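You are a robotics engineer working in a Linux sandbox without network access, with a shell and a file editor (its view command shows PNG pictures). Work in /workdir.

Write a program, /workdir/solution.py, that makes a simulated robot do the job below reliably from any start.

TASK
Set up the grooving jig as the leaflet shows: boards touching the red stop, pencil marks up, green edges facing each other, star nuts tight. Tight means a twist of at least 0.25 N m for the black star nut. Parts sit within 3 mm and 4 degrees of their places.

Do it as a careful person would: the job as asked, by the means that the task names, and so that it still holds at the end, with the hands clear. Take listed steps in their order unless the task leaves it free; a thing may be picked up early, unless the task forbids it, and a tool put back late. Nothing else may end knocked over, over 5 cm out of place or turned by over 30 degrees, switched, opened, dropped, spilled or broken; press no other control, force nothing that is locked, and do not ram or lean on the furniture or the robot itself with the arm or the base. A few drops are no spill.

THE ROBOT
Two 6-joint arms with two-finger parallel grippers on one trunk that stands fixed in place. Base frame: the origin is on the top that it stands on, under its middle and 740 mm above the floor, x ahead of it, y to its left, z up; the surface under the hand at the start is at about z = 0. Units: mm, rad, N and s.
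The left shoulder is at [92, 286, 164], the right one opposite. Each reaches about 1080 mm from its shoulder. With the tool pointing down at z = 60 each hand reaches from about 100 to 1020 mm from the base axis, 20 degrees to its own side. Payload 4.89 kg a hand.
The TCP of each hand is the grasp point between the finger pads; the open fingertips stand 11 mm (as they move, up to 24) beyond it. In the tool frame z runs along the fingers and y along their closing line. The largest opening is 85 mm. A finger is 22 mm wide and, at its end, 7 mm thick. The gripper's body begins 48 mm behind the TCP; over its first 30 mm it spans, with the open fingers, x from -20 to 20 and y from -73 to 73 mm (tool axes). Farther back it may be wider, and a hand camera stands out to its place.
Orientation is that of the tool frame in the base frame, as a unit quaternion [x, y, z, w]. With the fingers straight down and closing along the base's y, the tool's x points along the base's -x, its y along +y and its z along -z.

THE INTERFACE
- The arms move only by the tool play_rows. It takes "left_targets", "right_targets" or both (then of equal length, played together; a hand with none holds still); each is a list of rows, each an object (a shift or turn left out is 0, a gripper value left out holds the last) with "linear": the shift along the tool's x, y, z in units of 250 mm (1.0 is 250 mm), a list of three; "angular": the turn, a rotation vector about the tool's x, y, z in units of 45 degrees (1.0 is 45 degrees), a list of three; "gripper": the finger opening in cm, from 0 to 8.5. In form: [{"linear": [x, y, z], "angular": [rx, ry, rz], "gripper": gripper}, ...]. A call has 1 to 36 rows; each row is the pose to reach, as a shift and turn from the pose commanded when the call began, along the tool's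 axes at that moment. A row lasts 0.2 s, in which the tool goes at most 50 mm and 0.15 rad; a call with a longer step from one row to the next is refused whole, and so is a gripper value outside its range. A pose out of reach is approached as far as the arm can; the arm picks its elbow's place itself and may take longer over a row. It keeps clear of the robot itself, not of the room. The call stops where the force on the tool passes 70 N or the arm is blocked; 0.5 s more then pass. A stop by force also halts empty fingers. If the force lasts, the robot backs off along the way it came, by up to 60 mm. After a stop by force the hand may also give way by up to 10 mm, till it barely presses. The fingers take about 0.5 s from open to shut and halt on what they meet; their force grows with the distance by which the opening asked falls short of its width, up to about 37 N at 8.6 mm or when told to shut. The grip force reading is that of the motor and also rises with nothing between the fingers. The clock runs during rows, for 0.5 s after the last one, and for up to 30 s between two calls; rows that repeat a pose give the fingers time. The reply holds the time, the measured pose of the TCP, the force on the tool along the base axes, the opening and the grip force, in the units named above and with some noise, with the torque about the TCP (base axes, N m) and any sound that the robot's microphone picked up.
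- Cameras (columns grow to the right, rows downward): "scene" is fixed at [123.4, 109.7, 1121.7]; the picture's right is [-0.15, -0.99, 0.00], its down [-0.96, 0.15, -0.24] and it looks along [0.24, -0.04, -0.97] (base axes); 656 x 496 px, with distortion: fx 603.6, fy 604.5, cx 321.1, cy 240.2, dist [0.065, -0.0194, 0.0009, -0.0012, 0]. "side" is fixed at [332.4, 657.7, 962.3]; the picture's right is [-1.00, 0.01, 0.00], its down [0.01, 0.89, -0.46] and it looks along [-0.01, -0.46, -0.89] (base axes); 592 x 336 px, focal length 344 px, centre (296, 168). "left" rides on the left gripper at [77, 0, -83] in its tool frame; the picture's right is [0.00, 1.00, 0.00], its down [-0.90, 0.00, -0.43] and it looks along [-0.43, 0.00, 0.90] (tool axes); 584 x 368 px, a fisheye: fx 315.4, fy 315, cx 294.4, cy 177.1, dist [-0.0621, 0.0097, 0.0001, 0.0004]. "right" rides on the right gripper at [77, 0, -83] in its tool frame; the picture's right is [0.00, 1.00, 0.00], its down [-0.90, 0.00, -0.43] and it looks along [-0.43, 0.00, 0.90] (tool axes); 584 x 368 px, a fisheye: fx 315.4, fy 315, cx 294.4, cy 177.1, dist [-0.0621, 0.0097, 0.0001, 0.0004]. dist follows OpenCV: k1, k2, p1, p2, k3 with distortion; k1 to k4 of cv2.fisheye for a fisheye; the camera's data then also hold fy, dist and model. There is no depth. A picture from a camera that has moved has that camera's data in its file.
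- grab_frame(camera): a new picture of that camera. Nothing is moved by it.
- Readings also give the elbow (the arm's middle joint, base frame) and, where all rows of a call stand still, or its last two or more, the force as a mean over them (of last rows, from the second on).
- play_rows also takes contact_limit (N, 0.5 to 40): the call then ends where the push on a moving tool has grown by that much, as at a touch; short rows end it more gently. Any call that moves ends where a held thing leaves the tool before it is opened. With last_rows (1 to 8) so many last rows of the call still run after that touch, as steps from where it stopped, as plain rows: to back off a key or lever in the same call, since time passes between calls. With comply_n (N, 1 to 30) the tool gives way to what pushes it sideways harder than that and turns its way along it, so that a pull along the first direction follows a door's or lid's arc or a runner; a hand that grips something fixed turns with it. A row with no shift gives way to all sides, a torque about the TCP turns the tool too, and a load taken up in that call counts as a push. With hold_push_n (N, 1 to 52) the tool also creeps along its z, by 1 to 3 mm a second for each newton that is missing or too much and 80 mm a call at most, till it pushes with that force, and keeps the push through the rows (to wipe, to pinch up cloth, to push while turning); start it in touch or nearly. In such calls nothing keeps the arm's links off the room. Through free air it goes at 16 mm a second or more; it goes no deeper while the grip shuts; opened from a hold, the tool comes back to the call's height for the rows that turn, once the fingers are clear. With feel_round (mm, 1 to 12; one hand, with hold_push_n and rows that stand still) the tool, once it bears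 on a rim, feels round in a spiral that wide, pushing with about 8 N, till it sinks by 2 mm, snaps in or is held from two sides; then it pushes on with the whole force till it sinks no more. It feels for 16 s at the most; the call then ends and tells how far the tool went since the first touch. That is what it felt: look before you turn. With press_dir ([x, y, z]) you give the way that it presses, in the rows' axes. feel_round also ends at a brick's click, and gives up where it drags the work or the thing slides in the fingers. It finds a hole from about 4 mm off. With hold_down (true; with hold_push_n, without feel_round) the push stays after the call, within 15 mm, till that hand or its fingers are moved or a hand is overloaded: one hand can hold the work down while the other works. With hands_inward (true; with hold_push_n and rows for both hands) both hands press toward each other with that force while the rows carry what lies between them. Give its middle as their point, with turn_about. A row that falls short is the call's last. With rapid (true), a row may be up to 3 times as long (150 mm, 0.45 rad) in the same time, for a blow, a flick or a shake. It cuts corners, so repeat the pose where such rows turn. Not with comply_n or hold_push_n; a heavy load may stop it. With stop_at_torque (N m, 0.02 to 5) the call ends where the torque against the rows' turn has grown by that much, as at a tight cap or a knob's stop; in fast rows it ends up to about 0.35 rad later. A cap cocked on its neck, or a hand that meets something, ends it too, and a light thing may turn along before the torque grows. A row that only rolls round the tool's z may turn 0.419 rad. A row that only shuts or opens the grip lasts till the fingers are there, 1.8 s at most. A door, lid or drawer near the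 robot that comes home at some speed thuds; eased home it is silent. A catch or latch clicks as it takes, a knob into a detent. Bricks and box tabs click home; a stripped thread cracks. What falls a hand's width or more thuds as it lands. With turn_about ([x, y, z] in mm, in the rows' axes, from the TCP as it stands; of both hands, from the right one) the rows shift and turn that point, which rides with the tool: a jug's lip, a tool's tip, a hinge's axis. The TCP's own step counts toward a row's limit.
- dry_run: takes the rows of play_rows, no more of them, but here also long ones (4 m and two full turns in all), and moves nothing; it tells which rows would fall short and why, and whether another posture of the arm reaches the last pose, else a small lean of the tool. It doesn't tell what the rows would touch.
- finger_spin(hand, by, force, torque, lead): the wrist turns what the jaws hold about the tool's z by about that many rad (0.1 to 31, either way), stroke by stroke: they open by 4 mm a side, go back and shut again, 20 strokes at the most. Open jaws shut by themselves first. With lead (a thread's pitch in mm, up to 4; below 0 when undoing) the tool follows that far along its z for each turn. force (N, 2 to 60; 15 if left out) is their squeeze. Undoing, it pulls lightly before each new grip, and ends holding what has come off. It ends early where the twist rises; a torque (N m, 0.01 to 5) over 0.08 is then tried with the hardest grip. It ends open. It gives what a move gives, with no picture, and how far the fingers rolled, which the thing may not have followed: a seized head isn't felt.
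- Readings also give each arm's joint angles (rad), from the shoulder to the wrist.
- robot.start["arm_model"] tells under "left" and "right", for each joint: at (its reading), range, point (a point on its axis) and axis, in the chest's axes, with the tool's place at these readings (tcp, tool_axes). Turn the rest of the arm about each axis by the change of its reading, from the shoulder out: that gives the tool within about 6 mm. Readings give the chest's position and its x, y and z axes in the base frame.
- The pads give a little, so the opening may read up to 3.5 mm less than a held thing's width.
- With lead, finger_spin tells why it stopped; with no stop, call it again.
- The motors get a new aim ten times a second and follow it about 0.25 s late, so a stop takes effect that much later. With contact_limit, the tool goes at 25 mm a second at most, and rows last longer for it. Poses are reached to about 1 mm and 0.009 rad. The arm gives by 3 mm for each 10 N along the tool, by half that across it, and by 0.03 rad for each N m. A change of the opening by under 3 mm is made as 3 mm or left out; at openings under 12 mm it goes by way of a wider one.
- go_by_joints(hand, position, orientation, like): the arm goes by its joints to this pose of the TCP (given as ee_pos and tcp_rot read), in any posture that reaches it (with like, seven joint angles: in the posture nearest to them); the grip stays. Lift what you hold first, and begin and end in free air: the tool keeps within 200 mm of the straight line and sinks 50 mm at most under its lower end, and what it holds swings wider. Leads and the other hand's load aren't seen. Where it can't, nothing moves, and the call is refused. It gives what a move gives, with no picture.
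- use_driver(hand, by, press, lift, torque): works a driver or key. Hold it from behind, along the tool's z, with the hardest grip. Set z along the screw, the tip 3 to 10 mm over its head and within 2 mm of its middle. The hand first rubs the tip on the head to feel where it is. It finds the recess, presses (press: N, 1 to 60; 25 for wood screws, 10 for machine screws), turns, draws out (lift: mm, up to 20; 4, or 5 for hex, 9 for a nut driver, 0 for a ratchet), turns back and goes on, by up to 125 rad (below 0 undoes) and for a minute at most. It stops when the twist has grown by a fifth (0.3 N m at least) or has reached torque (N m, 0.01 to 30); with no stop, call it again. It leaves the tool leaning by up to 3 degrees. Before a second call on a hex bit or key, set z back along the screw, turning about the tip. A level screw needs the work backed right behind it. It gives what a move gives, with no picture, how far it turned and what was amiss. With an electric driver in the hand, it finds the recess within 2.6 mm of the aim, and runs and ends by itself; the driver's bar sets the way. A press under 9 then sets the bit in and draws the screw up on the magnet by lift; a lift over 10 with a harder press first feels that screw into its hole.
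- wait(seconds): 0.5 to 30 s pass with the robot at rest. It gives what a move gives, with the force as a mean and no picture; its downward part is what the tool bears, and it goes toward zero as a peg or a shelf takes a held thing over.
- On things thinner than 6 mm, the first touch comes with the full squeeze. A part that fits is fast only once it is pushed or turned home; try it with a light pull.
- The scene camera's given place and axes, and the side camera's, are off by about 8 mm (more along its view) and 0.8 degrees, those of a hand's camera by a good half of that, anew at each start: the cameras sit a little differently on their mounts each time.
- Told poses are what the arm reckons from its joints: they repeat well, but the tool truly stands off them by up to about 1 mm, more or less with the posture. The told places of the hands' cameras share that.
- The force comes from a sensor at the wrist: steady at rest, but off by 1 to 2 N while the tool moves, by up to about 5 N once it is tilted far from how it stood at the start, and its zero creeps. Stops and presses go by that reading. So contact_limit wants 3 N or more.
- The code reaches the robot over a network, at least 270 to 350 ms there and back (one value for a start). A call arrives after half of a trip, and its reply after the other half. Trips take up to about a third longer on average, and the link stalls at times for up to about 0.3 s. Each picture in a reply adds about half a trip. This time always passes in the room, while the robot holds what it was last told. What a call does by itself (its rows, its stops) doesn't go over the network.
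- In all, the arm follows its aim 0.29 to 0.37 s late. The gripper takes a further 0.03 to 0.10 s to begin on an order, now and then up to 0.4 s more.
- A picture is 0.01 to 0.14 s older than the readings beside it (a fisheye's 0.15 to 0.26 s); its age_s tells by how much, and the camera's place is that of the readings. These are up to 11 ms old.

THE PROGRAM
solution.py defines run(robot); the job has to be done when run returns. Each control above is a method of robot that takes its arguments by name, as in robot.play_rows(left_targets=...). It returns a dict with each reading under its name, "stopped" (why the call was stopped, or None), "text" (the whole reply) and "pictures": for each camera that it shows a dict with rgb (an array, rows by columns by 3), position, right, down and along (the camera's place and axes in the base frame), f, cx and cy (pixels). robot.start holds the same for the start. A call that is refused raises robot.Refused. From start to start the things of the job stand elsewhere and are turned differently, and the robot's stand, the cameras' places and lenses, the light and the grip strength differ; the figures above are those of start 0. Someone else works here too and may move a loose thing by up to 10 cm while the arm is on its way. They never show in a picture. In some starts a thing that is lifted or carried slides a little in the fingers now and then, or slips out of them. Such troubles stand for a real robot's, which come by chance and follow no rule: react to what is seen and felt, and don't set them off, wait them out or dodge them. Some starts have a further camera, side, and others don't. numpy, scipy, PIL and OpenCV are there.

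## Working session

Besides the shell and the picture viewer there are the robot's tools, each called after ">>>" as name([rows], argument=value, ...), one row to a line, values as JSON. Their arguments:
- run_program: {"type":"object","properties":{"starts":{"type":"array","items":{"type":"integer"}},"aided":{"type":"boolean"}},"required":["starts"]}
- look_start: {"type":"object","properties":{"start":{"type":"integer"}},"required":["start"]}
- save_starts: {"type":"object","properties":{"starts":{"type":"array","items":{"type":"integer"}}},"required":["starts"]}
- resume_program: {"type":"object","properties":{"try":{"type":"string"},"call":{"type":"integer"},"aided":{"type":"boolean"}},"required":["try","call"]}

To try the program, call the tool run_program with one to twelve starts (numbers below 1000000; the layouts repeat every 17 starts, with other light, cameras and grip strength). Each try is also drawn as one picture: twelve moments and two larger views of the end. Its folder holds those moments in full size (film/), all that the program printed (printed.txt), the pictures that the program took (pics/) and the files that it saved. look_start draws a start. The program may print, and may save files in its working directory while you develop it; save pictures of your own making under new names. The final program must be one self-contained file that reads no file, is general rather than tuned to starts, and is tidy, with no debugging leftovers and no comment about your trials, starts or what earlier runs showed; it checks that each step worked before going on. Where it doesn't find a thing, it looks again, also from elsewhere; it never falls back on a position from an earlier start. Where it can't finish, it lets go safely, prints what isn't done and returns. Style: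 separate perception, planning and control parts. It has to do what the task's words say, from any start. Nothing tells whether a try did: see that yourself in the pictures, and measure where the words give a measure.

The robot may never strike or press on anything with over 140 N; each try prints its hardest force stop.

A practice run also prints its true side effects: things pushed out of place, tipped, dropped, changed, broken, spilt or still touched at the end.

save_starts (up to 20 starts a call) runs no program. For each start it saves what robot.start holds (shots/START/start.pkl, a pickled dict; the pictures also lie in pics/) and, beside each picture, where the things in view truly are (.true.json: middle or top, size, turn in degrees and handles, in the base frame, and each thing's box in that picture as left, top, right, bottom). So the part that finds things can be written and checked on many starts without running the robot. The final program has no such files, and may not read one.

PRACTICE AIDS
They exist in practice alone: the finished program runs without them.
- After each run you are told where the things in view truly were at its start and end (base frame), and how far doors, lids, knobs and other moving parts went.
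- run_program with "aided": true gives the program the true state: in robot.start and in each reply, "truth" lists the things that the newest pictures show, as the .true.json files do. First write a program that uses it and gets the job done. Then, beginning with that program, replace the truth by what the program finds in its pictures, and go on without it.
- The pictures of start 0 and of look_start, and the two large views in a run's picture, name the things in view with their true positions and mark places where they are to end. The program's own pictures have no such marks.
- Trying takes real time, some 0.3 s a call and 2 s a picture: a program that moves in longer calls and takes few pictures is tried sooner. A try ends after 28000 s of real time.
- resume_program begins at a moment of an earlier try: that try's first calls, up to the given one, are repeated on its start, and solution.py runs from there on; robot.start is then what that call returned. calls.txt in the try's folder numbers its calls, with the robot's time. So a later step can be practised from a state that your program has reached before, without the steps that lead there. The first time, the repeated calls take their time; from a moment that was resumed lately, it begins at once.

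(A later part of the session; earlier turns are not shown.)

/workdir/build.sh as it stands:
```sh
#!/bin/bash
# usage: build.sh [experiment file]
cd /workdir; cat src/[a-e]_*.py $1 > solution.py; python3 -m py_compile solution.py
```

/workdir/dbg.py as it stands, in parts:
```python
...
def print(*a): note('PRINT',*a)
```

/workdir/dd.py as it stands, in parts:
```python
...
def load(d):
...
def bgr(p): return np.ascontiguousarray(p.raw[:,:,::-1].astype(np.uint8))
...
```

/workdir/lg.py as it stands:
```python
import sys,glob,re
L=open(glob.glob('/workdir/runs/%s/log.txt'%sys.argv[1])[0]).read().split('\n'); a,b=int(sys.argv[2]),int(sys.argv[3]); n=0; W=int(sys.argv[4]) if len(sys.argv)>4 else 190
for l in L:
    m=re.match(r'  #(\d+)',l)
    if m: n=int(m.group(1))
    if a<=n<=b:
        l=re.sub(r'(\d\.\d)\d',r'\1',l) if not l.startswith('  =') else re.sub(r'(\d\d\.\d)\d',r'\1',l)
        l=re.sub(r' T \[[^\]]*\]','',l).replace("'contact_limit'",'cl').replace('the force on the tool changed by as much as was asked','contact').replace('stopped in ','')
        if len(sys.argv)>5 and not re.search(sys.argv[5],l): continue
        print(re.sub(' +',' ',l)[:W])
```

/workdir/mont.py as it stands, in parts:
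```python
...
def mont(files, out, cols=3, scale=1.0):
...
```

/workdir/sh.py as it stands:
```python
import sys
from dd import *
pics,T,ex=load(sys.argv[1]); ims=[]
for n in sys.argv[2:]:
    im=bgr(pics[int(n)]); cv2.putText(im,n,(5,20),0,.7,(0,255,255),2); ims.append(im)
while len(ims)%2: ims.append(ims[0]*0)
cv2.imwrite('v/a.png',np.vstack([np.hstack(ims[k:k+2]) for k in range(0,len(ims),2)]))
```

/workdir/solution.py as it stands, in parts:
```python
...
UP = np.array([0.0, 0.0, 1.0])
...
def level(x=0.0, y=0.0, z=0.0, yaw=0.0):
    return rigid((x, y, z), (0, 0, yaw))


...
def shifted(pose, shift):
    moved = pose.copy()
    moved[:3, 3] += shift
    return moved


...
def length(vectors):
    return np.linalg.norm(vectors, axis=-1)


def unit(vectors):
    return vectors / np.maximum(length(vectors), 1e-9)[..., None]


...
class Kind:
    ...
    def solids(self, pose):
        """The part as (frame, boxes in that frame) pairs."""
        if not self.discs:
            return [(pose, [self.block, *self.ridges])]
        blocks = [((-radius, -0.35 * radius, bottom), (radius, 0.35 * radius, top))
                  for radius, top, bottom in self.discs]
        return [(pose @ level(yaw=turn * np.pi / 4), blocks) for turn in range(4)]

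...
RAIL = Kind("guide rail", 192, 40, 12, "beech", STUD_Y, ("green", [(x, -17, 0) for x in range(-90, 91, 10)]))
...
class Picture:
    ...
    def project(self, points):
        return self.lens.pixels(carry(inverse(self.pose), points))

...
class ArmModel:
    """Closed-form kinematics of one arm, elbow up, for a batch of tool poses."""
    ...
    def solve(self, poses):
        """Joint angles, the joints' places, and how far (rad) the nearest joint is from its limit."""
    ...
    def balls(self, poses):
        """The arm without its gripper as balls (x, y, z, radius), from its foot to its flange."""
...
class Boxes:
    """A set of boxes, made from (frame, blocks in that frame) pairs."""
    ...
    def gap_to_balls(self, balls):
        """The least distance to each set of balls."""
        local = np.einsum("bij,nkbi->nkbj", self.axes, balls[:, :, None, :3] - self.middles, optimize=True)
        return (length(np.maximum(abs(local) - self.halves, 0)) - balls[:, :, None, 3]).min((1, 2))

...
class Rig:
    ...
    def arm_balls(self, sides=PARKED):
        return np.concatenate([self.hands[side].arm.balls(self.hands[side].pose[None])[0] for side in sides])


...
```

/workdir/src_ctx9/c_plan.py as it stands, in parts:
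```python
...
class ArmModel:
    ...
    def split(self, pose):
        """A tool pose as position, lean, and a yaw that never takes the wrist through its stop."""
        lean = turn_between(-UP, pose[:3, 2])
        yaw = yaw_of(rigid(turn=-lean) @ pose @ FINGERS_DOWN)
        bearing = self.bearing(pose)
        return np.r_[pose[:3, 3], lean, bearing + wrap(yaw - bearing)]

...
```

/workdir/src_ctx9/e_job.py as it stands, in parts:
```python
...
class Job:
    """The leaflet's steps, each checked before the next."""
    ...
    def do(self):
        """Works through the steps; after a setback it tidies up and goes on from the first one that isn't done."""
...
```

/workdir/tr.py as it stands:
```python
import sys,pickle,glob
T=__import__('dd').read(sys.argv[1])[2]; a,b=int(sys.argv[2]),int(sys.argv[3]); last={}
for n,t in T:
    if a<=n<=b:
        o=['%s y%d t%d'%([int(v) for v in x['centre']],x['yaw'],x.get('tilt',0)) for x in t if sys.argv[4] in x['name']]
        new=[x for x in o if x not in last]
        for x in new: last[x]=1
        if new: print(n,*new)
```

View /workdir/runs/029_start150/film.png

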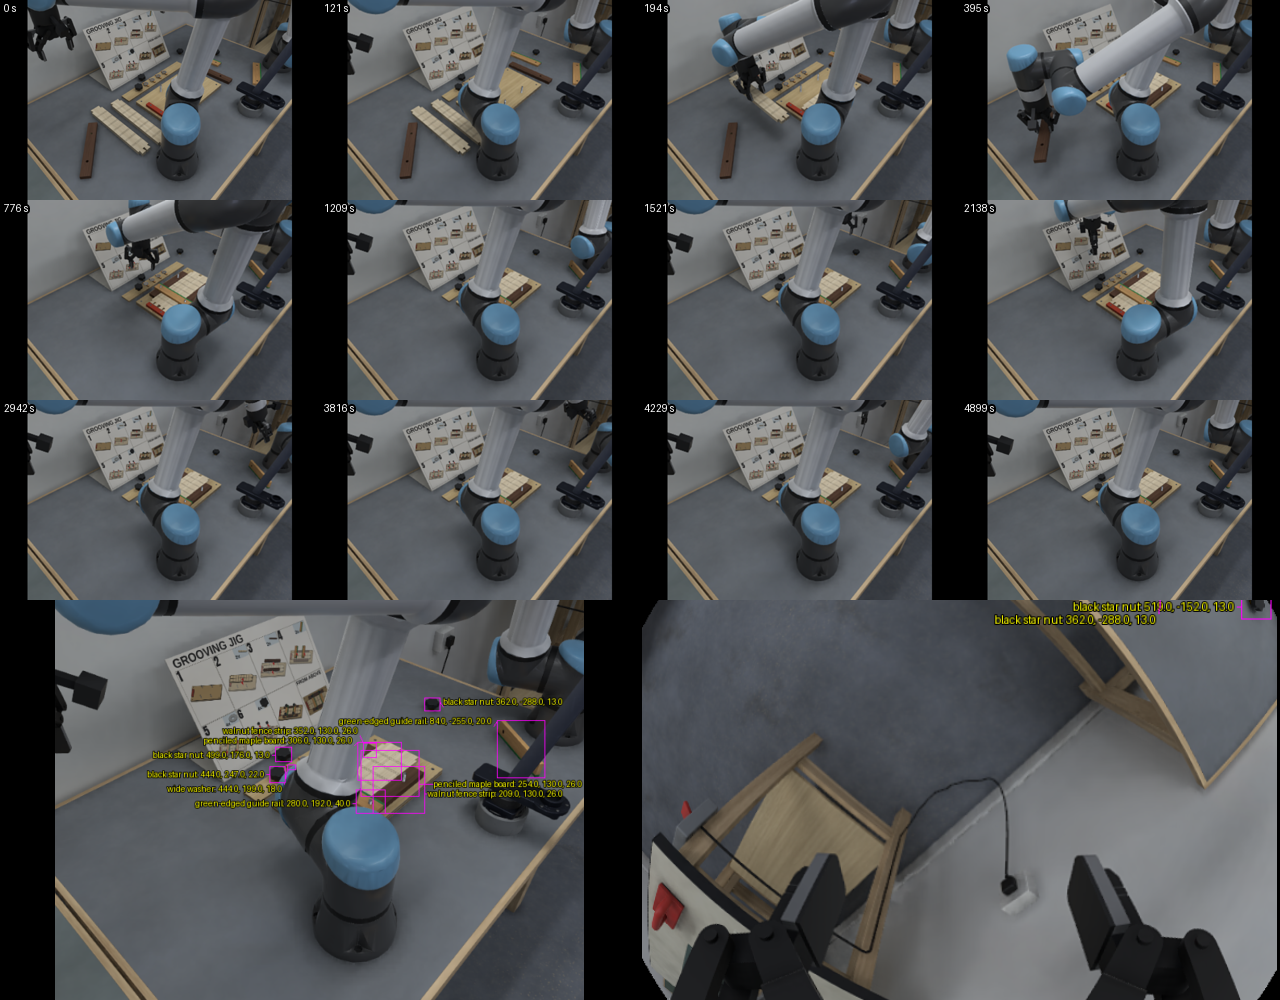

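```bash
cd /workdir && ls runs/029_start150/pics/2[4-7]*.png | xargs -n1 basename | tr '\n' ' '; python3 - <<'E'
import json,glob
for f in sorted(glob.glob('/workdir/runs/029_start150/pics/2[4-6]*.json')):
    j=json.load(open(f)); print(f[-15:],{k:j[k] for k in j if k in('position','along')})
E
cat mont.py; ls runs/029_start150/film
```

```text
240_right.png 242_right.png 244_right.png 246_right.png 250_right.png 252_right.png 255_right.png 257_right.png 259_right.png 265_right.png 267_right.png 269_right.png 272_right.png 274_right.png 278_right.png /240_right.json {'position': [300.2, -198.2, 230.6], 'along': [0.4294, -0.0012, -0.9031]}
/242_right.json {'position': [378.3, -276.4, 229.3], 'along': [0.0016, 0.4299, -0.9029]}
/244_right.json {'position': [301.8, -203.8, 198.3], 'along': [0.4281, 0.0284, -0.9034]}
/246_right.json {'position': [301.8, -203.2, 136.5], 'along': [0.43, 0.0289, -0.9023]}
/250_right.json {'position': [301.2, -203.5, 197.4], 'along': [0.4293, 0.0326, -0.9026]}
/252_right.json {'position': [205.3, 193.2, 196.4], 'along': [0.4296, -0.0041, -0.903]}
/255_right.json {'position': [204.6, 191.2, 166.6], 'along': [0.4302, 0.0068, -0.9027]}
/257_right.json {'position': [203.8, 192.0, 166.4], 'along': [0.4298, -0.0041, -0.903]}
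/259_right.json {'position': [203.3, 192.5, 166.7], 'along': [0.4298, -0.0041, -0.903]}
/265_right.json {'position': [279.8, 129.5, 317.0], 'along': [-0.1206, 0.001, -0.9927]}
/267_right.json {'position': [98.9, -129.3, 260.1], 'along': [0.0026, -0.43, -0.9028]}
/269_right.json {'position': [196.5, -169.5, 259.7], 'along': [-0.3061, -0.3025, -0.9027]}
import sys, cv2, numpy as np
def mont(files, out, cols=3, scale=1.0):
    ims=[cv2.imread(f) if isinstance(f,str) else f for f in files]
    ims=[cv2.resize(i,None,fx=scale,fy=scale,interpolation=cv2.INTER_CUBIC if scale>1 else cv2.INTER_AREA) for i in ims]
    h=max(i.shape[0] for i in ims); w=max(i.shape[1] for i in ims)
    rows=(len(ims)+cols-1)//cols
    M=np.zeros((rows*h,cols*w,3),np.uint8)
    for k,i in enumerate(ims):
        M[k//cols*h:k//cols*h+i.shape[0],k%cols*w:k%cols*w+i.shape[1]]=i
    cv2.imwrite(out,M)
if __name__=="__main__":
    mont(sys.argv[4:],sys.argv[1],int(sys.argv[2]),float(sys.argv[3]))
00_0s.png
01_121s.png
02_194s.png
03_395s.png
04_776s.png
05_1209s.png
06_1521s.png
07_2138s.png
08_2942s.png
09_3816s.png
10_4229s.png
11_4899s.png
```

```bash
cd /workdir && python3 - <<'E'
import json,glob
fs=sorted(glob.glob('/workdir/runs/029_start150/pics/2[6-9]?_*.json')+glob.glob('/workdir/runs/029_start150/pics/3[0-2]?_*.json'))
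for f in fs[:26]:
    j=json.load(open(f)); print(f.split('/')[-1],j['position'],[round(x,2) for x in j['along']],j.get('time_s',''))
print(j.keys())
E
cd runs/029_start150/pics; python3 /workdir/mont.py /workdir/v/a.png 3 0.75 $(ls 26[79]_*.png 27?_*.png 28?_*.png | head -9); ls 26[79]_*.png 27?_*.png 28?_*.png | head -9 | tr '\n' ' '
```

```text
265_right.json [279.8, 129.5, 317.0] [-0.12, 0.0, -0.99] 
267_right.json [98.9, -129.3, 260.1] [0.0, -0.43, -0.9] 
269_right.json [196.5, -169.5, 259.7] [-0.31, -0.3, -0.9] 
272_right.json [44.3, -160.0, 148.4] [0.38, -0.74, -0.56] 
274_right.json [45.0, -160.1, 88.5] [0.37, -0.73, -0.57] 
278_right.json [44.8, -162.6, 150.0] [0.4, -0.72, -0.57] 
284_right.json [151.5, -260.2, 349.0] [-0.0, -0.01, -1.0] 
287_right.json [87.7, -245.7, 348.5] [0.0, -0.0, -1.0] 
289_right.json [66.9, -273.9, 348.7] [0.0, -0.01, -1.0] 
291_right.json [227.0, -419.4, 479.2] [0.0, -0.0, -1.0] 
293_right.json [305.8, -90.5, 478.5] [0.0, -0.0, -1.0] 
295_right.json [437.0, -300.2, 478.9] [0.0, -0.0, -1.0] 
298_left.json [226.5, 420.5, 479.5] [-0.0, -0.0, -1.0] 
301_left.json [305.5, 90.3, 478.6] [0.0, -0.0, -1.0] 
303_left.json [436.2, 299.8, 479.0] [0.0, -0.0, -1.0] 
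307_right.json [181.8, -266.4, 231.7] [-0.22, 0.37, -0.9] 
309_right.json [65.2, -182.5, 233.4] [0.42, -0.1, -0.9] 
311_right.json [252.8, -350.0, 383.1] [-0.13, -0.08, -0.99] 
313_right.json [69.7, -307.3, 382.0] [0.08, -0.14, -0.99] 
316_right.json [215.0, -240.6, 232.8] [0.36, 0.23, -0.9] 
318_right.json [320.7, -265.5, 233.9] [-0.23, 0.36, -0.9] 
321_right.json [412.0, -452.3, 264.2] [-0.42, 0.1, -0.9] 
323_right.json [312.9, -287.4, 263.9] [-0.1, -0.42, -0.9] 
325_right.json [211.8, -97.4, 263.6] [-0.22, 0.37, -0.9] 
328_right.json [273.9, -11.7, 263.4] [-0.42, 0.1, -0.9] 
dict_keys(['position', 'right', 'down', 'along', 'f', 'cx', 'cy', 'fy', 'dist', 'model', 'age_s'])
267_right.png 269_right.png 272_right.png 274_right.png 278_right.png 284_right.png 287_right.png 289_right.png 
```

View /workdir/v/a.png

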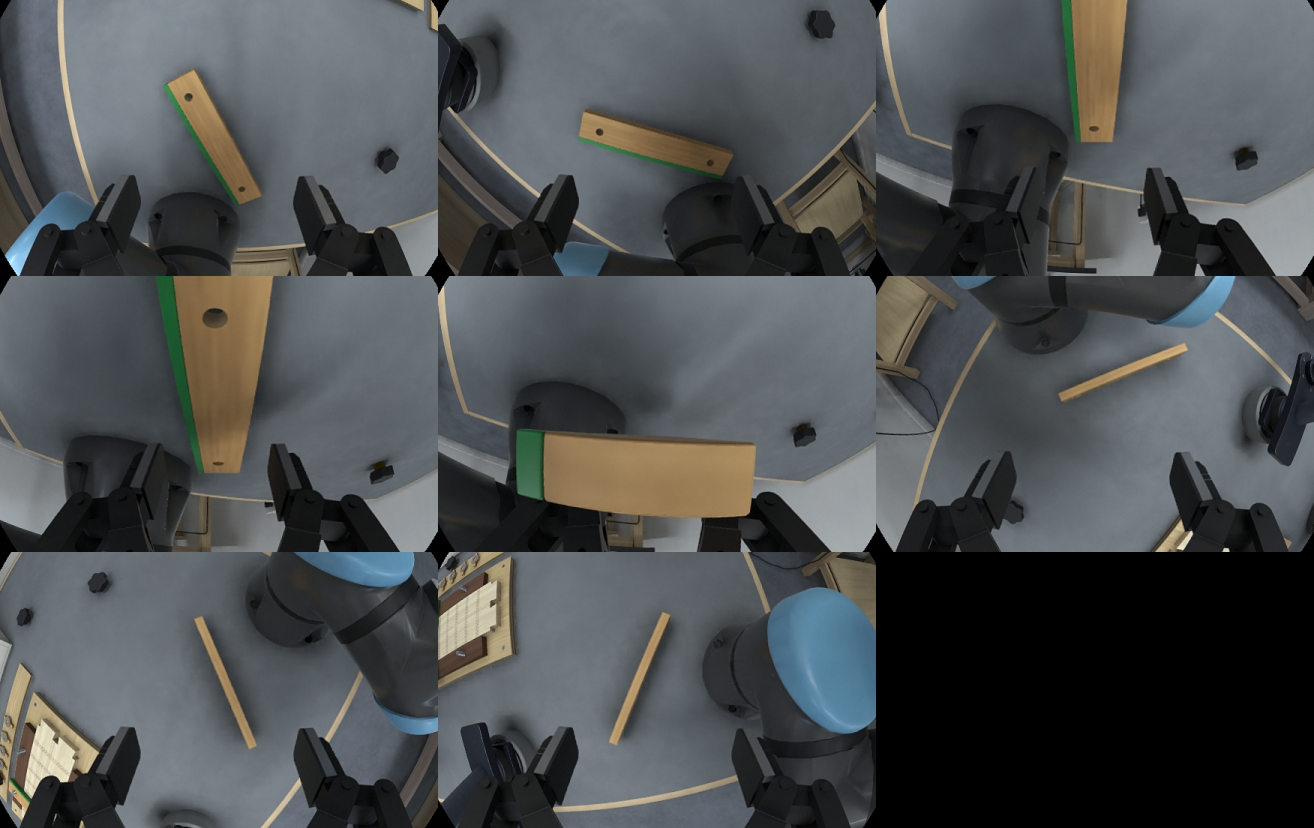

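```bash
cd /workdir; cat > exp_stop.py <<'E'

_fw=Job.fit_washer
class _Done(BaseException): pass
def _fw2(self,slot): raise _Done()
Job.fit_washer=_fw2
PATIENCE=2
def run(robot):
    try: Job(robot).do()
    except _Done: pass
E
./build.sh "dbg.py exp_stop.py"; grep -h -A14 "take Grip(right guide rail<\(9[0-9]\|1[01][0-9]\)\." runs/02[5-7]*/log.txt runs/021*/log.txt | grep "take\|fit_held" | cut -c1-210
```

```text
> take Grip(right guide rail<99.01 -266.41 12.00 y-62.99 t0.00> hold<-11.15 0.00 13.81 y180.00 t150.00> o58)
  = fit_held_flat guide rail, pic82, <100.82 -264.93 101.08 y-61.89 t0.88> -> (<114.43 -289.48 88.55 y-61.49 t21.80>, 0.54) 1.2s
< take right
> take Grip(right guide rail<115.28 -235.04 12.00 y-56.35 t0.00> hold<-11.15 0.00 13.81 y180.00 t150.00> o58)
  = fit_held_flat guide rail, pic77, <114.54 -235.34 101.51 y-56.32 t0.11> -> (<115.28 -235.38 101.37 y-56.24 t0.04>, 0.97) 0.0s
< take right
> take Grip(right guide rail<113.16 -236.31 12.00 y-56.43 t0.00> hold<-11.15 0.00 13.81 y180.00 t150.00> o58)
  = fit_held_flat guide rail, pic73, <113.22 -237.62 101.40 y-56.32 t0.00> -> (<113.10 -237.11 101.63 y-56.30 t0.19>, 0.97) 0.0s
< take right
> take Grip(right guide rail<98.52 -266.52 12.00 y-62.92 t0.00> hold<-11.15 0.00 13.81 y180.00 t150.00> o58)
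  = fit_held_flat guide rail, pic123, <98.98 -265.64 101.31 y-62.43 t0.72> -> (<85.51 -240.19 109.54 y-62.08 t23.44>, 0.51) 1.2s
< take right
```

>>> run_program(starts=[150], aided=true)

```text
start 150: the program ran to its end; ended at 692 s after 310 calls; force stops 0; side effects: none; picture: runs/030_start150/film.png
truly, at the start (base frame, mm): penciled maple board middle [299.0, 386.0, 8.0], turned -1.0 degrees; walnut fence strip middle [330.0, 602.0, 8.0], turned -41.0 degrees; green-edged guide rail middle [378.0, -199.0, 6.0], turned 94.0 degrees; penciled maple board middle [325.0, 469.0, 8.0], turned 0.0 degrees; walnut fence strip middle [280.0, -106.0, 8.0], turned 3.0 degrees; green-edged guide rail middle [99.0, -266.0, 6.0], turned 27.0 degrees; wide washer middle [444.0, 199.0, 18.0], turned -90.0 degrees; wide washer middle [444.0, 155.0, 18.0], turned -90.0 degrees; wide washer middle [444.0, 111.0, 18.0], turned -90.0 degrees; wide washer middle [444.0, 67.0, 18.0], turned -90.0 degrees; black star nut middle [499.0, 176.0, 13.0], turned 91.0 degrees; black star nut middle [444.0, 247.0, 22.0], turned -90.0 degrees; black star nut middle [519.0, -152.0, 13.0], turned 154.0 degrees; black star nut middle [362.0, -288.0, 13.0], turned 149.0 degrees; grooving jig leaflet middle [629.0, 130.0, 133.0], turned -90.0 degrees; hardware board middle [444.0, 133.0, 9.0], turned -90.0 degrees
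truly, at the end (base frame, mm): penciled maple board middle [306.0, 130.0, 26.0], turned -90.0 degrees; walnut fence strip middle [352.0, 130.0, 26.0], turned -90.0 degrees; green-edged guide rail middle [280.0, 193.0, 40.0], turned 90.0 degrees; penciled maple board middle [254.0, 130.0, 26.0], turned -90.0 degrees; walnut fence strip middle [209.0, 129.0, 26.0], turned 90.0 degrees; green-edged guide rail middle [280.0, 67.0, 40.0], turned -90.0 degrees; wide washer middle [444.0, 199.0, 18.0], turned -90.0 degrees; wide washer middle [444.0, 155.0, 18.0], turned -90.0 degrees; wide washer middle [444.0, 111.0, 18.0], turned -90.0 degrees; wide washer middle [444.0, 67.0, 18.0], turned -90.0 degrees; black star nut middle [499.0, 176.0, 13.0], turned 91.0 degrees; black star nut middle [444.0, 247.0, 22.0], turned -90.0 degrees; black star nut middle [519.0, -152.0, 13.0], turned 154.0 degrees; black star nut middle [362.0, -288.0, 13.0], turned 149.0 degrees; hardware board middle [444.0, 133.0, 9.0], turned -90.0 degrees; grooving jig leaflet middle [629.0, 130.0, 133.0], turned -90.0 degrees
```

```bash
cd /workdir && python3 rs.py 030; python3 lg.py 030_start150 262 300 210 | cut -c1-230 | head -50; python3 tr.py 030_start150 262 300 rail | head; sed -n '/^def fit_held_flat/,/^def /p' src/b_percep.py; grep -l "take Grip(right guide rail<9[0-9]\." runs/*/log.txt
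```

```text
== 030_start150 14 ['#309', 't691.2']
   #245 PRINT guide rail 2: there is no free way for the arm
 #262 t554.8 r 13r <299.6 -720.0 401.8 y134.2 t179.5> F [1.2 0. 0.9] gap 85.3 0.0 
 #263 t558.0 l 11r <259.5 419.5 370.5 y179.8 t154.8> F [ 0. -0.6 0.5] gap 85.3 0.0 
 #264 look left pic91 <259.5 419.5 370.5 y179.8 t154.8>
 #265 t561.6 l 10r <339.7 89.8 370.4 y179.7 t154.5> F [-1.1 0. 0.9] gap 85.3 0.0 
 #266 look left pic92 <339.7 89.8 370.4 y179.7 t154.5>
 #267 t564.7 l 8r <469.9 300.3 369.9 y-179.8 t154.3> F [-0.7 -0.9 0.2] gap 85.3 0.1 
 #268 look left pic93 <469.9 300.3 369.9 y-179.8 t154.3>
 = fit_lying guide rail, (pic85, pic86, pic87, pic89, pic91, pic92, pic93), <90.8 -255.4 12.0 y-46.0 t0.00> -> (<88.7 -253.3 12.0 y-45.6 t0.00>, 0.98) 0.2s
 = fit_lying guide rail, (pic85, pic86, pic87, pic89, pic91, pic92, pic93), <95.1 -251.2 12.0 y134.0 t0.00> -> (<92.9 -249.0 12.0 y134.3 t0.00>, 0.79) 0.2s
 = find_flat guide rail, (pic85, pic86, pic87, pic88, pic89, pic90, pic91, pic92, pic93), 4, 12 -> ((<88.7 -253.3 12.0 y-45.6 t0.00>, 0.98)) 1.0s
 = fit_lying hardware board, (pic86, pic87, pic88, pic89, pic90, pic92, pic93), <444.0 133.6 9.00 y-90.0 t0.00> -> (<443.4 133.0 9.00 y-89.8 t0.00>, 0.98) 0.1s
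 = fit_lying hardware board, (pic86, pic87, pic88, pic89, pic90, pic91, pic92, pic93), <303.0 -28.3 9.00 y-2.00 t0.00> -> (<268.7 -24.9 23.8 y0.08 t15.1>, 0.29) 2.9s
 = fit_lying hardware board, (pic86, pic87, pic88, pic89, pic90, pic91, pic92, pic93), <360.0 133.6 9.00 y-90.0 t0.00> -> (<358.7 150.0 17.8 y-89.9 t1.01>, 0.50) 3.0s
 = fit_lying hardware board, (pic87, pic88, pic89, pic90, pic91, pic92, pic93), <198.0 142.6 9.00 y-90.0 t0.00> -> (<199.9 149.8 16.3 y-89.8 t0.39>, 0.48) 2.9s
 = find_flat hardware board, (pic85, pic86, pic87, pic88, pic89, pic90, pic91, pic92, pic93), 4, 9 -> ((<443.4 133.0 9.00 y-89.8 t0.00>, 0.98), (<268.7 -24.9 23.8 y0.08 t15.1>, 0.29), (<358.7 150.0 17.8 y-89.9 
 = find_round star nut, (pic85, pic86, pic87, pic88, pic89, pic90, pic91, pic92, pic93), 10, 18 -> ((<361.1 -288.2 24.3 y29.0 t1.65>, 0.94), (<518.4 -151.5 22.9 y152.1 t3.57>, 0.99), (<443.8 246.7 34.0 y-29.5 t
 = find_round washer, (pic85, pic86, pic87, pic88, pic89, pic90, pic91, pic92, pic93), 10, 19 -> ((<443.5 154.4 19.7 y-79.2 t1.05>, 0.78), (<443.5 110.6 20.1 y-37.3 t1.19>, 0.81), (<443.4 198.7 19.6 y167.9 t1.1
STOCK rail(89 -253 12 y-46 t0) board(443 133 9 y-90 t0) r nut(518 -152 23 y152 t4) r nut(361 -288 24 y29 t2) r nut(444 247 34 y-30 t3) r nut(498 176 25 y-90 t1) asher(443 199 20 y168 t1) asher(444 111 20 y-37 t
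> regrip guide rail<88.7 -253.3 12.0 y-45.6 t0.0>, (<280.1 67.1 46.1 y-179.9 t0.0>)
< regrip (Grip(right guide rail<88.7 -253.3 12.0 y-45.6 t0.0> hold<-26.1 0.0 13.8 y180.0 t150.0> o58), <220.0 -160.0 12.0 y180.0 t0.0>)
> examine guide rail<88.7 -253.3 12.0 y-45.6 t0.0>
 #269 t597.6 l 13r <299.5 720.2 399.7 y-133.9 t179.6> F [-0.7 -0.4 0.3] gap 85.3 0.1 
 #270 t602.9 r 19r <156.2 -211.1 177.4 y-148.5 t154.0> F [ 0.4 -1. 0.7] gap 85.3 0.0 
 #271 look right pic94 <156.2 -211.1 177.4 y-148.5 t154.0>
 #272 t609.5 r 25r <11.8 -234.8 176.1 y-13.5 t154.5> F [1.3 0.9 1. ] gap 85.3 0.0 
 #273 look right pic95 <11.8 -234.8 176.1 y-13.5 t154.5>
 = fit_lying guide rail, (pic94, pic95), <88.7 -253.3 12.0 y-45.6 t0.00> -> (<88.8 -253.3 12.0 y-45.6 t0.00>, 1.00) 0.1s
 = measure_lying guide rail, (pic94, pic95), <88.7 -253.3 12.0 y-45.6 t0.00> -> <88.8 -253.3 12.0 y-45.6 t0.00> 0.1s
> regrip guide rail<88.8 -253.3 12.0 y-45.6 t0.0>, (<280.1 67.1 46.1 y-179.9 t0.0>)
< regrip (Grip(right guide rail<88.8 -253.3 12.0 y-45.6 t0.0> hold<-26.1 0.0 13.8 y180.0 t150.0> o58), <220.0 -160.0 12.0 y180.0 t0.0>)
> take Grip(right guide rail<88.8 -253.3 12.0 y-45.6 t0.0> hold<-26.1 0.0 13.8 y180.0 t150.0> o58)
 #274 t618.9 r 34r <70.6 -234.7 115.1 y134.3 t150.0> F [1.2 1.7 0.8] gap 58.3 0.1 
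 #275 look right pic96 <70.6 -234.7 115.1 y134.3 t150.0>
 = measure_again guide rail, pic96, <88.8 -253.3 12.0 y-45.6 t0.00> -> <89.0 -253.6 12.0 y-45.6 t0.00> 0.1s
 #276 t621.2 r 4r <70.9 -235.3 54.2 y134.3 t150.0> F [1.1 1.4 0.8] gap 58.3 0.1 
 #277 look right pic97 <70.9 -235.3 54.2 y134.3 t150.0>
 = measure_again guide rail, pic97, <89.0 -253.6 12.0 y-45.6 t0.00> -> <89.0 -253.3 12.0 y-45.6 t0.00> 0.1s
 #278 t624.7 r 9r {cl: 4.0} <71.4 -234.7 25.8 y134.5 t150.0> F [0.5 1.7 0.9] gap 58.3 0.1 
 #279 t626.3 r 2r <71.4 -234.6 26.0 y134.6 t149.8> F [-0.1 1. 5.5] gap 40.0 37.8 
 #280 t628.5 r 6r <70.9 -235.1 115.4 y134.6 t149.9> F [0.8 1.8 0. ] gap 40.0 37.8 
 #281 look right pic98 <70.9 -235.1 115.4 y134.6 t149.9>
 = fit_held_flat guide rail, pic98, <88.5 -253.8 101.3 y-45.6 t0.11> -> (<88.8 -253.4 101.4 y-45.6 t0.07>, 0.99) 0.1s
< take right
> set_down right, <220.0 -160.0 12.0 y180.0 t0.0>
 #282 t637.3 r 36r <243.0 -161.0 114.8 y-3.6 t150.6> F [-0.9 -1.1 0.5] gap 40.0 38.1 
 #283 t638.7 r 2r <245.9 -160.0 115.0 y0.1 t149.8> F [ 0.1 -1.7 0.3] gap 40.0 37.4 
 #284 look right pic99 <245.9 -160.0 115.0 y0.1 t149.8>
 = fit_held_flat guide rail, pic99, <220.2 -160.0 101.0 y179.9 t0.11> -> (<219.9 -160.2 101.1 y179.9 t0.07>, 0.95) 0.0s
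 #285 t641.3 r 5r <245.7 -160.0 55.7 y0.1 t149.8> F [-0.6 -1.1 0.3] gap 40.0 38.2 
 #286 t644.3 r 10r {cl: 4.0} <246.2 -160.2 25.9 y0.1 t149.8> F [-0.1 -1.6 0.3] gap 40.0 37.9 STOP row 10 (right hand): contact; the commanded pose now lies on the row's line, as far along as 
262 [280, 193, 40] y90 t0 [89, -253, 6] y44 t0
280 [89, -253, 95] y44 t0
282 [218, -160, 95] y-93 t2
283 [220, -160, 95] y-90 t0
285 [221, -160, 36] y-90 t0
286 [221, -160, 6] y-90 t0
def fit_held_flat(kind, picture, guess):
    """Fits a flat part between the fingers, where it may have slid or swung."""
    def fit(start):
        return fit_flat(kind, [picture], start, (6, 1.5, 2.5, 0.01, 0.06, 0.012), (12, 6, 3, 2.5))

    best = fit(guess)
    if best[1] < 0.7:
        pads = picture.tool @ rigid((0, 0, tip_reach(kind.width) - 5))
        for swing, slide in itertools.product(np.radians(np.arange(-35, 36, 7)), (0, -14, 14, -30, 30)):
            pose, share = fit(pads @ rigid(turn=(0, swing, 0)) @ inverse(pads) @ guess @ level(x=slide))
            best = max(best, (pose, share - 0.05), key=lambda fit: fit[1])
    return best


def cover_of(picture, parts, margin=3):
runs/021_start99/log.txt
runs/025_start133/log.txt
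runs/030_start150/log.txt
```

```bash
cd /workdir && for r in 030_start150 025_start133 021_start99; do echo "== $r"; n=$(grep -n "take Grip(right guide rail<9[0-9]\." runs/$r/log.txt | head -1 | cut -d: -f1); sed -n "$((n-2)),$((n+24))p" runs/$r/log.txt | grep -v "look \|measure_again" | sed 's/T \[[^]]*\]//' | cut -c1-200; done; python3 tr.py 030_start150 236 262 rail
```

```text
== 030_start150
> regrip guide rail<98.78 -266.08 12.00 y-62.79 t0.00>, (<280.12 67.13 46.14 y-179.95 t0.00>)
< regrip (Grip(right guide rail<98.78 -266.08 12.00 y-62.79 t0.00> hold<-11.15 0.00 13.81 y180.00 t150.00> o58), <220.00 -160.00 12.00 y180.00 t0.00>)
> take Grip(right guide rail<98.78 -266.08 12.00 y-62.79 t0.00> hold<-11.15 0.00 13.81 y180.00 t150.00> o58)
  #238 t502.0  r 15r  <94.20 -256.20 114.70 y117.39 t150.07> F [1.7 1.5 0.1]  gap 58.1 0.1 
  #240 t504.4  r 4r  <94.30 -256.40 54.80 y117.33 t150.12> F [1.1 1.1 1.2]  gap 58.1 0.1 
  #242 t507.7  r 9r {'contact_limit': 4.0} <93.80 -256.10 24.80 y117.00 t150.15> F [1.5 1.2 0.9]  gap 58.1 0.0 
  #243 t509.3  r 2r  <93.70 -256.00 25.00 y117.00 t150.15> F [1.3 1.4 1.2]  gap 40.0 39.0 
  #244 t511.5  r 6r  <94.60 -255.30 114.80 y117.49 t150.54> F [ 5.8  4.1 -3.7]  gap 40.8 40.7 
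  = fit_held_flat guide rail, pic84, <100.07 -265.11 101.72 y-61.88 t0.96> -> (<110.86 -289.20 76.41 y-62.04 t26.76>, 0.76) 1.4s
< take right
> set_down right, <220.00 -160.00 12.00 y180.00 t0.00>
NOWAY right <94.60 -255.30 114.80 y117.49 t150.54> <270.77 -162.56 118.70 y4.26 t124.00>
! Setback in set_down there is no free way for the arm
PRINT guide rail 2: there is no free way for the arm
> recover 
  #246 t515.0  r 2r  <94.50 -255.10 129.50 y117.28 t150.57> F [ 6.3  6.  -1.9]  gap 40.8 40.6 
> release right
  #247 t516.8  r 34r {'contact_limit': 4.0} <94.70 -255.10 127.40 y117.43 t150.11> F [ 4.1  3.3 -2.6]  gap 40.8 40.0 STOP stopped in row 4 (right hand): the force on the tool changed by as much as was
  #248 t518.8  r 2r  <94.80 -255.10 127.50 y117.40 t150.17> F [ 1.   1.8 -0.2]  gap 58.3 0.1 
  #249 t520.9  r 6r  <93.90 -255.00 216.90 y117.00 t149.91> F [ 1.5  1.5 -0.4]  gap 58.3 0.1 
  #250 t525.8  r 19r  <179.20 -245.20 239.60 y-148.81 t154.45> F [ 0.2 -0.6  0.6]  gap 85.3 0.0 
== 025_start133
> regrip guide rail<99.01 -266.41 12.00 y-62.99 t0.00>, (<279.90 66.92 46.23 y-179.88 t0.00>)
< regrip (Grip(right guide rail<99.01 -266.41 12.00 y-62.99 t0.00> hold<-11.15 0.00 13.81 y180.00 t150.00> o58), <220.00 -160.00 12.00 y180.00 t0.00>)
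> take Grip(right guide rail<99.01 -266.41 12.00 y-62.99 t0.00> hold<-11.15 0.00 13.81 y180.00 t150.00> o58)
  #228 t471.1  r 28r  <93.80 -256.40 114.90 y116.80 t150.14> F [ 0.5 -0.3  0.8]  gap 58.0 0.0 
  #230 t473.3  r 4r  <94.10 -256.80 54.20 y116.80 t150.14> F [0.  0.  0.7]  gap 58.0 0.0 
  #232 t476.5  r 9r {'contact_limit': 4.0} <93.30 -257.20 26.00 y116.80 t150.14> F [0.3 0.2 0.5]  gap 58.0 0.1 
  #233 t478.0  r 2r  <93.30 -257.10 26.20 y116.80 t150.14> F [0.6 0.  1.3]  gap 40.0 37.0 
  #234 t480.1  r 6r  <95.10 -255.70 115.30 y117.38 t150.27> F [ 5.6  2.3 -3.1]  gap 40.8 39.7 
  = fit_held_flat guide rail, pic82, <100.82 -264.93 101.08 y-61.89 t0.88> -> (<114.43 -289.48 88.55 y-61.49 t21.80>, 0.54) 1.2s
< take right
> set_down right, <220.00 -160.00 12.00 y180.00 t0.00>
  #236 t490.8  r 36r  <231.90 -166.80 125.20 y-54.70 t138.92> F [ 0.2  0.1 -2.2]  gap 40.8 38.8 
  #237 t493.5  r 9r  <266.20 -163.70 108.30 y-1.84 t128.05> F [ 0.6  0.  -2.5]  gap 40.8 38.9 
  = fit_held_flat guide rail, pic83, <220.06 -163.48 98.24 y178.82 t1.07> -> (<220.93 -163.77 101.34 y178.74 t2.94>, 0.31) 1.3s
! Setback in set_down the guide rail has slipped
PRINT guide rail 2: the guide rail has slipped
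> recover 
  #239 t496.6  r 2r  <266.20 -163.70 130.00 y-1.92 t128.05> F [ 0.6  0.6 -2.8]  gap 40.8 38.9 
> release right
  #240 t503.5  r 34r {'contact_limit': 4.0} <266.20 -162.80 23.70 y-1.53 t127.38> F [ 0.2  0.  -1.5]  gap 40.0 37.3 STOP stopped in row 30 (right hand): the force on the tool changed by as much as was
  #241 t505.0  r 2r  <265.90 -162.90 23.70 y-1.59 t127.90> F [ 0.9  0.2 -1.7]  gap 58.0 0.0 
== 021_start99
> regrip guide rail<98.52 -266.52 12.00 y-62.92 t0.00>, (<279.53 66.85 45.99 y179.97 t0.00>)
< regrip (Grip(right guide rail<98.52 -266.52 12.00 y-62.92 t0.00> hold<-11.15 0.00 13.81 y180.00 t150.00> o58), <220.00 -160.00 12.00 y180.00 t0.00>)
> take Grip(right guide rail<98.52 -266.52 12.00 y-62.92 t0.00> hold<-11.15 0.00 13.81 y180.00 t150.00> o58)
  #333 t744.5  r 29r  <93.60 -256.60 115.00 y117.15 t149.68> F [-0.3  1.4  1.8]  gap 58.4 0.0 
  #335 t746.7  r 4r  <94.20 -257.20 53.40 y117.06 t150.04> F [-1.   1.5  1.5]  gap 58.4 0.1 
  #337 t749.8  r 8r {'contact_limit': 4.0} <94.00 -256.50 25.90 y117.06 t150.04> F [-0.1  1.   1.7]  gap 58.4 0.1 
  #338 t751.3  r 2r  <94.00 -256.40 26.00 y117.01 t150.00> F [-0.3  1.3  1.8]  gap 40.0 24.7 
  #339 t753.5  r 6r  <94.30 -255.80 115.40 y117.17 t150.41> F [ 2.4  3.1 -1. ]  gap 40.7 25.8 
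  = fit_held_flat guide rail, pic123, <98.98 -265.64 101.31 y-62.43 t0.72> -> (<85.51 -240.19 109.54 y-62.08 t23.44>, 0.51) 1.2s
< take right
> set_down right, <220.00 -160.00 12.00 y180.00 t0.00>
  #341 t763.4  r 36r  <193.50 -172.70 111.70 y-38.61 t133.69> F [-1.  -0.6 -1.5]  gap 40.5 24.7 
  #342 t765.5  r 6r  <206.10 -162.00 111.20 y-1.98 t126.51> F [-0.9 -0.1 -0.8]  gap 40.5 25.4 
  = fit_held_flat guide rail, pic124, <220.10 -161.75 98.59 y179.24 t0.85> -> (<220.30 -161.74 100.15 y179.23 t1.82>, 0.53) 1.2s
! Setback in set_down the guide rail has slipped
PRINT guide rail 2: the guide rail has slipped
> recover 
  #344 t768.6  r 2r  <206.00 -162.00 129.70 y-1.98 t126.51> F [-0.3 -0.3 -2.1]  gap 40.5 24.7 
> release right
  #345 t775.5  r 34r {'contact_limit': 4.0} <205.80 -162.20 24.00 y-1.98 t126.51> F [-0.6 -0.3 -1.3]  gap 40.0 24.6 STOP stopped in row 30 (right hand): the force on the tool changed by as much as was
  #346 t777.0  r 2r  <205.90 -162.30 24.30 y-1.98 t126.51> F [-0.6 -0.3 -0.7]  gap 58.0 0.1 
236 [280, 193, 40] y90 t0 [99, -266, 6] y27 t0
244 [100, -263, 92] y29 t29
246 [100, -263, 106] y28 t32
247 [100, -263, 104] y29 t30
248 [89, -253, 6] y44 t0
```

```bash
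cd /workdir && sed -n 1,100p src/c_plan.py; ./build.sh; cat dd.py; python3 sh.py 030_start150 82 83 84 85 2>&1 | tail -2; ls runs/030_start150/film
```

```text
# ======================================================================================
# Planning
# ======================================================================================

class ArmModel:
    """Closed-form kinematics of one arm, elbow up, for a batch of tool poses."""

    BALLS_OF_FOOT, BALLS_TO_ELBOW = 2, 22
    MOST_LEAN_BACK, MOST_BEND = np.radians(53), np.radians(160.5)    # near these the arm meets the robot's body

    def __init__(self, model, chest):
        points, axes = np.array(model["point"]) + chest, np.array(model["axis"])
        across = axes[1]

        def in_plane(link):
            return length(link - across * (link @ across))

        self.base = points[0]
        self.sense = axes[0][2]
        self.shoulder_side, self.elbow_side, self.wrist_side = (points[[1, 3, 5]] - self.base) @ across
        self.upper, self.fore = in_plane(points[3] - points[1]), in_plane(points[4] - points[3])
        self.wrist = abs((points[6] - points[5]) @ axes[5])
        self.hand = abs((np.array(model["tcp"]) + chest - points[5]) @ axes[6])
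        self.limits = np.array(model["range"])[[0, 1, 3, 4, 5, 6]]
        self.limits[1, 0], self.limits[2, 1] = -self.MOST_LEAN_BACK, self.MOST_BEND

    def bearing(self, poses):
        """The direction of the arm's plane."""
        centre = poses[..., :3, 3] - self.hand * poses[..., :3, 2] - self.base
        sine = np.clip(self.wrist_side / length(centre[..., :2]), -1, 1)
        return np.arctan2(centre[..., 1], centre[..., 0]) - np.arcsin(sine)

    def solve(self, poses):
        """Joint angles, the joints' places, and how far (rad) the nearest joint is from its limit."""
        along = poses[:, :3, 2]
        centre = poses[:, :3, 3] - self.hand * along
        bearing = self.bearing(poses)
        out, across = heading(bearing), heading(bearing + np.pi / 2)
        link = unit(np.cross(along, across))
        reach = centre - self.wrist * link - self.base
        ahead, above = (reach * out).sum(1), reach[:, 2]
        cosine = (ahead ** 2 + above ** 2 - self.upper ** 2 - self.fore ** 2) / (2 * self.upper * self.fore)
        bend = np.arccos(np.clip(cosine, -1, 1))
        lean = np.arctan2(ahead, above) - np.arctan2(self.fore * np.sin(bend), self.upper + self.fore * np.cos(bend))
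        roll = np.arctan2((np.cross(-link, poses[:, :3, 0]) * along).sum(1), -(link * poses[:, :3, 0]).sum(1))
        joints = np.stack([self.sense * bearing, lean, bend,
                           lean + bend + np.arctan2(link[:, 2], (link * out).sum(1)),
                           np.pi / 2 - self.sense * np.arcsin(np.clip((along * across).sum(1), -1, 1)),
                           self.sense * roll], 1)
        room = np.minimum(joints - self.limits[:, 0], self.limits[:, 1] - joints).min(1)
        room = np.minimum(room, (length((centre - self.base)[:, :2]) - abs(self.wrist_side) - 20) / 100)
        room = np.minimum(room, bend - 0.25)
        shoulder = self.base + self.shoulder_side * across
        upper = self.upper * (np.sin(lean)[:, None] * out + np.cos(lean)[:, None] * UP)
        places = {"shoulder": shoulder, "upper end": shoulder + upper,
                  "elbow": self.base + upper + self.elbow_side * across,
                  "fore end": self.base + ahead[:, None] * out + above[:, None] * UP + self.elbow_side * across,
                  "wrist": centre - self.wrist * link, "centre": centre, "flange": centre + 100 * along,
                  "across": across, "link": link, "along": along}
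        return joints, places, room

    def balls(self, poses):
        """The arm without its gripper as balls (x, y, z, radius), from its foot to its flange."""
        at = self.solve(poses)[1]
        base = np.broadcast_to(self.base, at["centre"].shape)
        outward = np.sign(self.shoulder_side) * at["across"]
        chain = [(base * (1, 1, 0), base * (1, 1, 0.5), 2, 78), (base + 15 * UP, at["shoulder"] + 15 * outward, 4, 66),
                 (at["shoulder"], at["upper end"], 9, 60), (at["upper end"] + 15 * outward, at["elbow"], 3, 66),
                 (at["elbow"], at["fore end"], 8, 48), (at["fore end"] - 15 * outward, at["wrist"], 4, 48),
                 (at["wrist"] - 15 * at["link"], at["centre"], 3, 48),
                 (at["centre"] - 15 * at["along"], at["flange"], 3, 46)]
        balls = []
        for start, end, count, radius in chain:
            middles = start[:, None] + np.linspace(0, 1, count)[:, None] * (end - start)[:, None]
            balls.append(np.concatenate([middles, np.full((len(poses), count, 1), radius)], 2))
        return np.concatenate(balls, 1)

    def split(self, pose):
        """A tool pose as position, lean, and a yaw that never takes the wrist through its stop."""
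        lean = turn_between(-UP, pose[:3, 2])
        yaw = yaw_of(rigid(turn=-lean) @ pose @ FINGERS_DOWN)
        bearing = self.bearing(pose)
        return np.r_[pose[:3, 3], lean, bearing + wrap(yaw - bearing)]

    @staticmethod
    def join(state):
        return rigid(state[:3], state[3:6]) @ level(yaw=state[6]) @ FINGERS_DOWN

    def rows_through(self, poses, shift, turn):
        """Poses along straight legs between the given ones, in steps that ease in and out."""
        rows = []
        for start, end in zip(map(self.split, poses), map(self.split, poses[1:])):
            change = end - start
            rolls_only = length(change[:3]) < 0.5 and length(change[3:6]) < 0.005
            swing = abs(change[6]) / (2.7 if rolls_only else 1) + length(change[3:6])
            count = int(np.ceil(max(length(change[:3]) / shift, swing / turn, 1)))
            weights = np.r_[0.5, np.ones(count - 1), 0.5] if count > 1 else np.ones(1)
            rows += [self.join(start + part * change) for part in np.cumsum(weights) / weights.sum()]
import pickle,numpy as np,cv2,solution as S,glob
from mont import mont
np.set_printoptions(precision=2,suppress=True,linewidth=200)
L_=S.CAMERA_LEAN; CM=np.array([[0,-np.cos(L_),-np.sin(L_),76.8],[1,0,0,0],[0,-np.sin(L_),np.cos(L_),-83.6],[0,0,0,1]])
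def records(d):
    d=d if '/' in d else glob.glob('/workdir/runs/'+d)[0]
    with open(d+'/dump.pkl','rb') as f:
        while 1:
            try: yield pickle.load(f)
            except Exception: return
def read(d):
    P,L,T,extra=[],{},[],None
    for r in records(d):
        if not isinstance(r[0],str): return r
        if r[0]=='pic': P.append(r[1]); L[r[1]['side']]=r[2]
        if r[0]=='truth': T.append(r[1:])
        if r[0]=='extra': extra=r[1]
    return P,L,T,extra
class Lazy:
    def __init__(s,f,n): s.f,s.n,s.c=f,n,{}
    def __len__(s): return s.n
    def __getitem__(s,k):
        if isinstance(k,slice): return [s[i] for i in range(s.n)[k]]
        k=range(s.n)[k]
        if k not in s.c: s.c[k]=s.f(k)
        return s.c[k]
def raw(p): return p['raw'] if p['raw'].ndim==3 else cv2.imdecode(p['raw'],1)
def load(d):
    d=d if '/' in d else glob.glob('/workdir/runs/'+d)[0]
    P,L,T,extra=read(d); lens={}
    for k,l in L.items():
        q=S.Lens(dict(f=l['focal'][0],fy=l['focal'][1],cx=l['centre'][0],cy=l['centre'][1],dist=l['terms'],rgb=raw(P[0])))
        q.correction=l['correction']; q.table_tint=l['tint']; q.calibrated=True; lens[k]=q
    def mk(n):
        p=P[n]; t=p['told']; q=S.Picture(dict(right=t[:3,0],down=t[:3,1],along=t[:3,2],position=t[:3,3],rgb=raw(p)),lens[p['side']],p['tool'],p['gap'],p['balls']); q.n=n; q.side=p['side']; return q
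    return Lazy(mk,len(P)),T,extra
def bgr(p): return np.ascontiguousarray(p.raw[:,:,::-1].astype(np.uint8))
def crop(p,pt,r=60,s=3,pts=None,g=1.0):
    c=p.project(np.array(pt,float)); M=np.array([[s,0,(r-c[0])*s],[0,s,(r-c[1])*s]])
    im=cv2.warpAffine((255*(bgr(p)/255.)**g).astype(np.uint8),M,(2*r*s,2*r*s),flags=cv2.INTER_CUBIC)
    if pts is not None:
        for u in p.project(pts): cv2.circle(im,tuple(np.round(M@np.r_[u,1]).astype(int).tolist()),1,(0,0,255),-1)
    return im
00_0s.png
01_29s.png
02_60s.png
03_81s.png
04_148s.png
05_188s.png
06_240s.png
07_301s.png
08_374s.png
09_442s.png
10_551s.png
11_692s.png
```

```bash
cd /workdir && cat > t_base.py <<'E'
from dd import *
from solution import *
st=pickle.load(open(sorted(glob.glob('shots/*/start.pkl'))[0],'rb'))
pics,T,ex=load('030_start150')
arm=ArmModel(st['arm_model']['right'],st['chest position'])
print(arm.base,arm.shoulder_side,arm.elbow_side,arm.wrist_side)
p=pics[84]; print(p.tool, p.arm_balls[36:36+16] if len(p.arm_balls)>36 else 0)
j,at,_=arm.solve(p.tool[None]); print(np.degrees(j),{k:v[0] for k,v in at.items()})
rail=level(98.8,-266.1,12,np.radians(-62.8))
for h in (0,20,40,60,90): print(h,Boxes(RAIL.solids(shifted(rail,h*UP))).gap_to_balls(arm.balls(shifted(p.tool,(h-90)*UP)[None])[:,:22]))
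ims=[]
for n in (82,83,84,85,86,87):
    q=pics[n]; im=bgr(q)
    for b in q.arm_balls[36:36+9]:
        c=b[:3]; v=unit(c-q.eye); a=unit(np.cross(v,UP+.01)); d=np.cross(v,a); D=length(c-q.eye); r=b[3]
        if D<r: continue
        ring=c-v*r*r/D+r*np.sqrt(1-r*r/D/D)*(np.cos(np.arange(60)*np.pi/30)[:,None]*a+np.sin(np.arange(60)*np.pi/30)[:,None]*d)
        for u in q.project(ring):
            if np.isfinite(u).all(): cv2.circle(im,tuple(np.round(u).astype(int).tolist()),1,(0,0,255),-1)
    ims.append((255*(im/255.)**.6).astype(np.uint8))
mont(ims,'v/a.png',2,1.1)
E
python3 t_base.py
```

```text
[  60.  -420.   164.1] 137.98848 7.012560000000003 133.99599999999998
[[  -0.4     0.88    0.25   94.6 ]
 [   0.77    0.47   -0.42 -255.3 ]
 [  -0.49    0.02   -0.87  114.8 ]
 [   0.      0.      0.      1.  ]] [[  59.9  -420.1     0.     78.  ]
 [  59.9  -420.1    82.     78.  ]
 [  59.9  -420.1   179.     66.  ]
 [  13.49 -398.95  174.     66.  ]
 [ -32.91 -377.8   169.     66.  ]
 [ -79.32 -356.65  164.     66.  ]
 [ -65.67 -362.87  164.     60.  ]
 [ -76.69 -387.06  210.01   60.  ]
 [ -87.72 -411.25  256.01   60.  ]
 [ -98.74 -435.43  302.02   60.  ]
 [-109.76 -459.62  348.02   60.  ]
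 [-120.78 -483.81  394.03   60.  ]
 [-131.81 -507.99  440.03   60.  ]
 [-142.83 -532.18  486.04   60.  ]
 [-153.85 -556.37  532.04   60.  ]
 [-167.5  -550.15  532.04   66.  ]]
[[ 65.51 -29.98 146.61  98.57 113.68 131.48]] {'shoulder': array([ -65.58, -362.81,  164.1 ]), 'upper end': array([-153.62, -556.13,  532.32]), 'elbow': array([ -34.42, -610.41,  532.32]), 'fore end': array([ 110.8 , -291.54,  356.6 ]), 'wrist': array([  -4.77, -238.91,  356.6 ]), 'centre': array([  34.62, -152.42,  325.6 ]), 'flange': array([  59.39, -194.91,  238.53]), 'across': array([-0.91,  0.41,  0.  ]), 'link': array([ 0.39,  0.87, -0.31]), 'along': array([ 0.25, -0.42, -0.87])}
0 [9.96]
20 [12.2]
40 [14.95]
60 [10.53]
90 [10.32]
```

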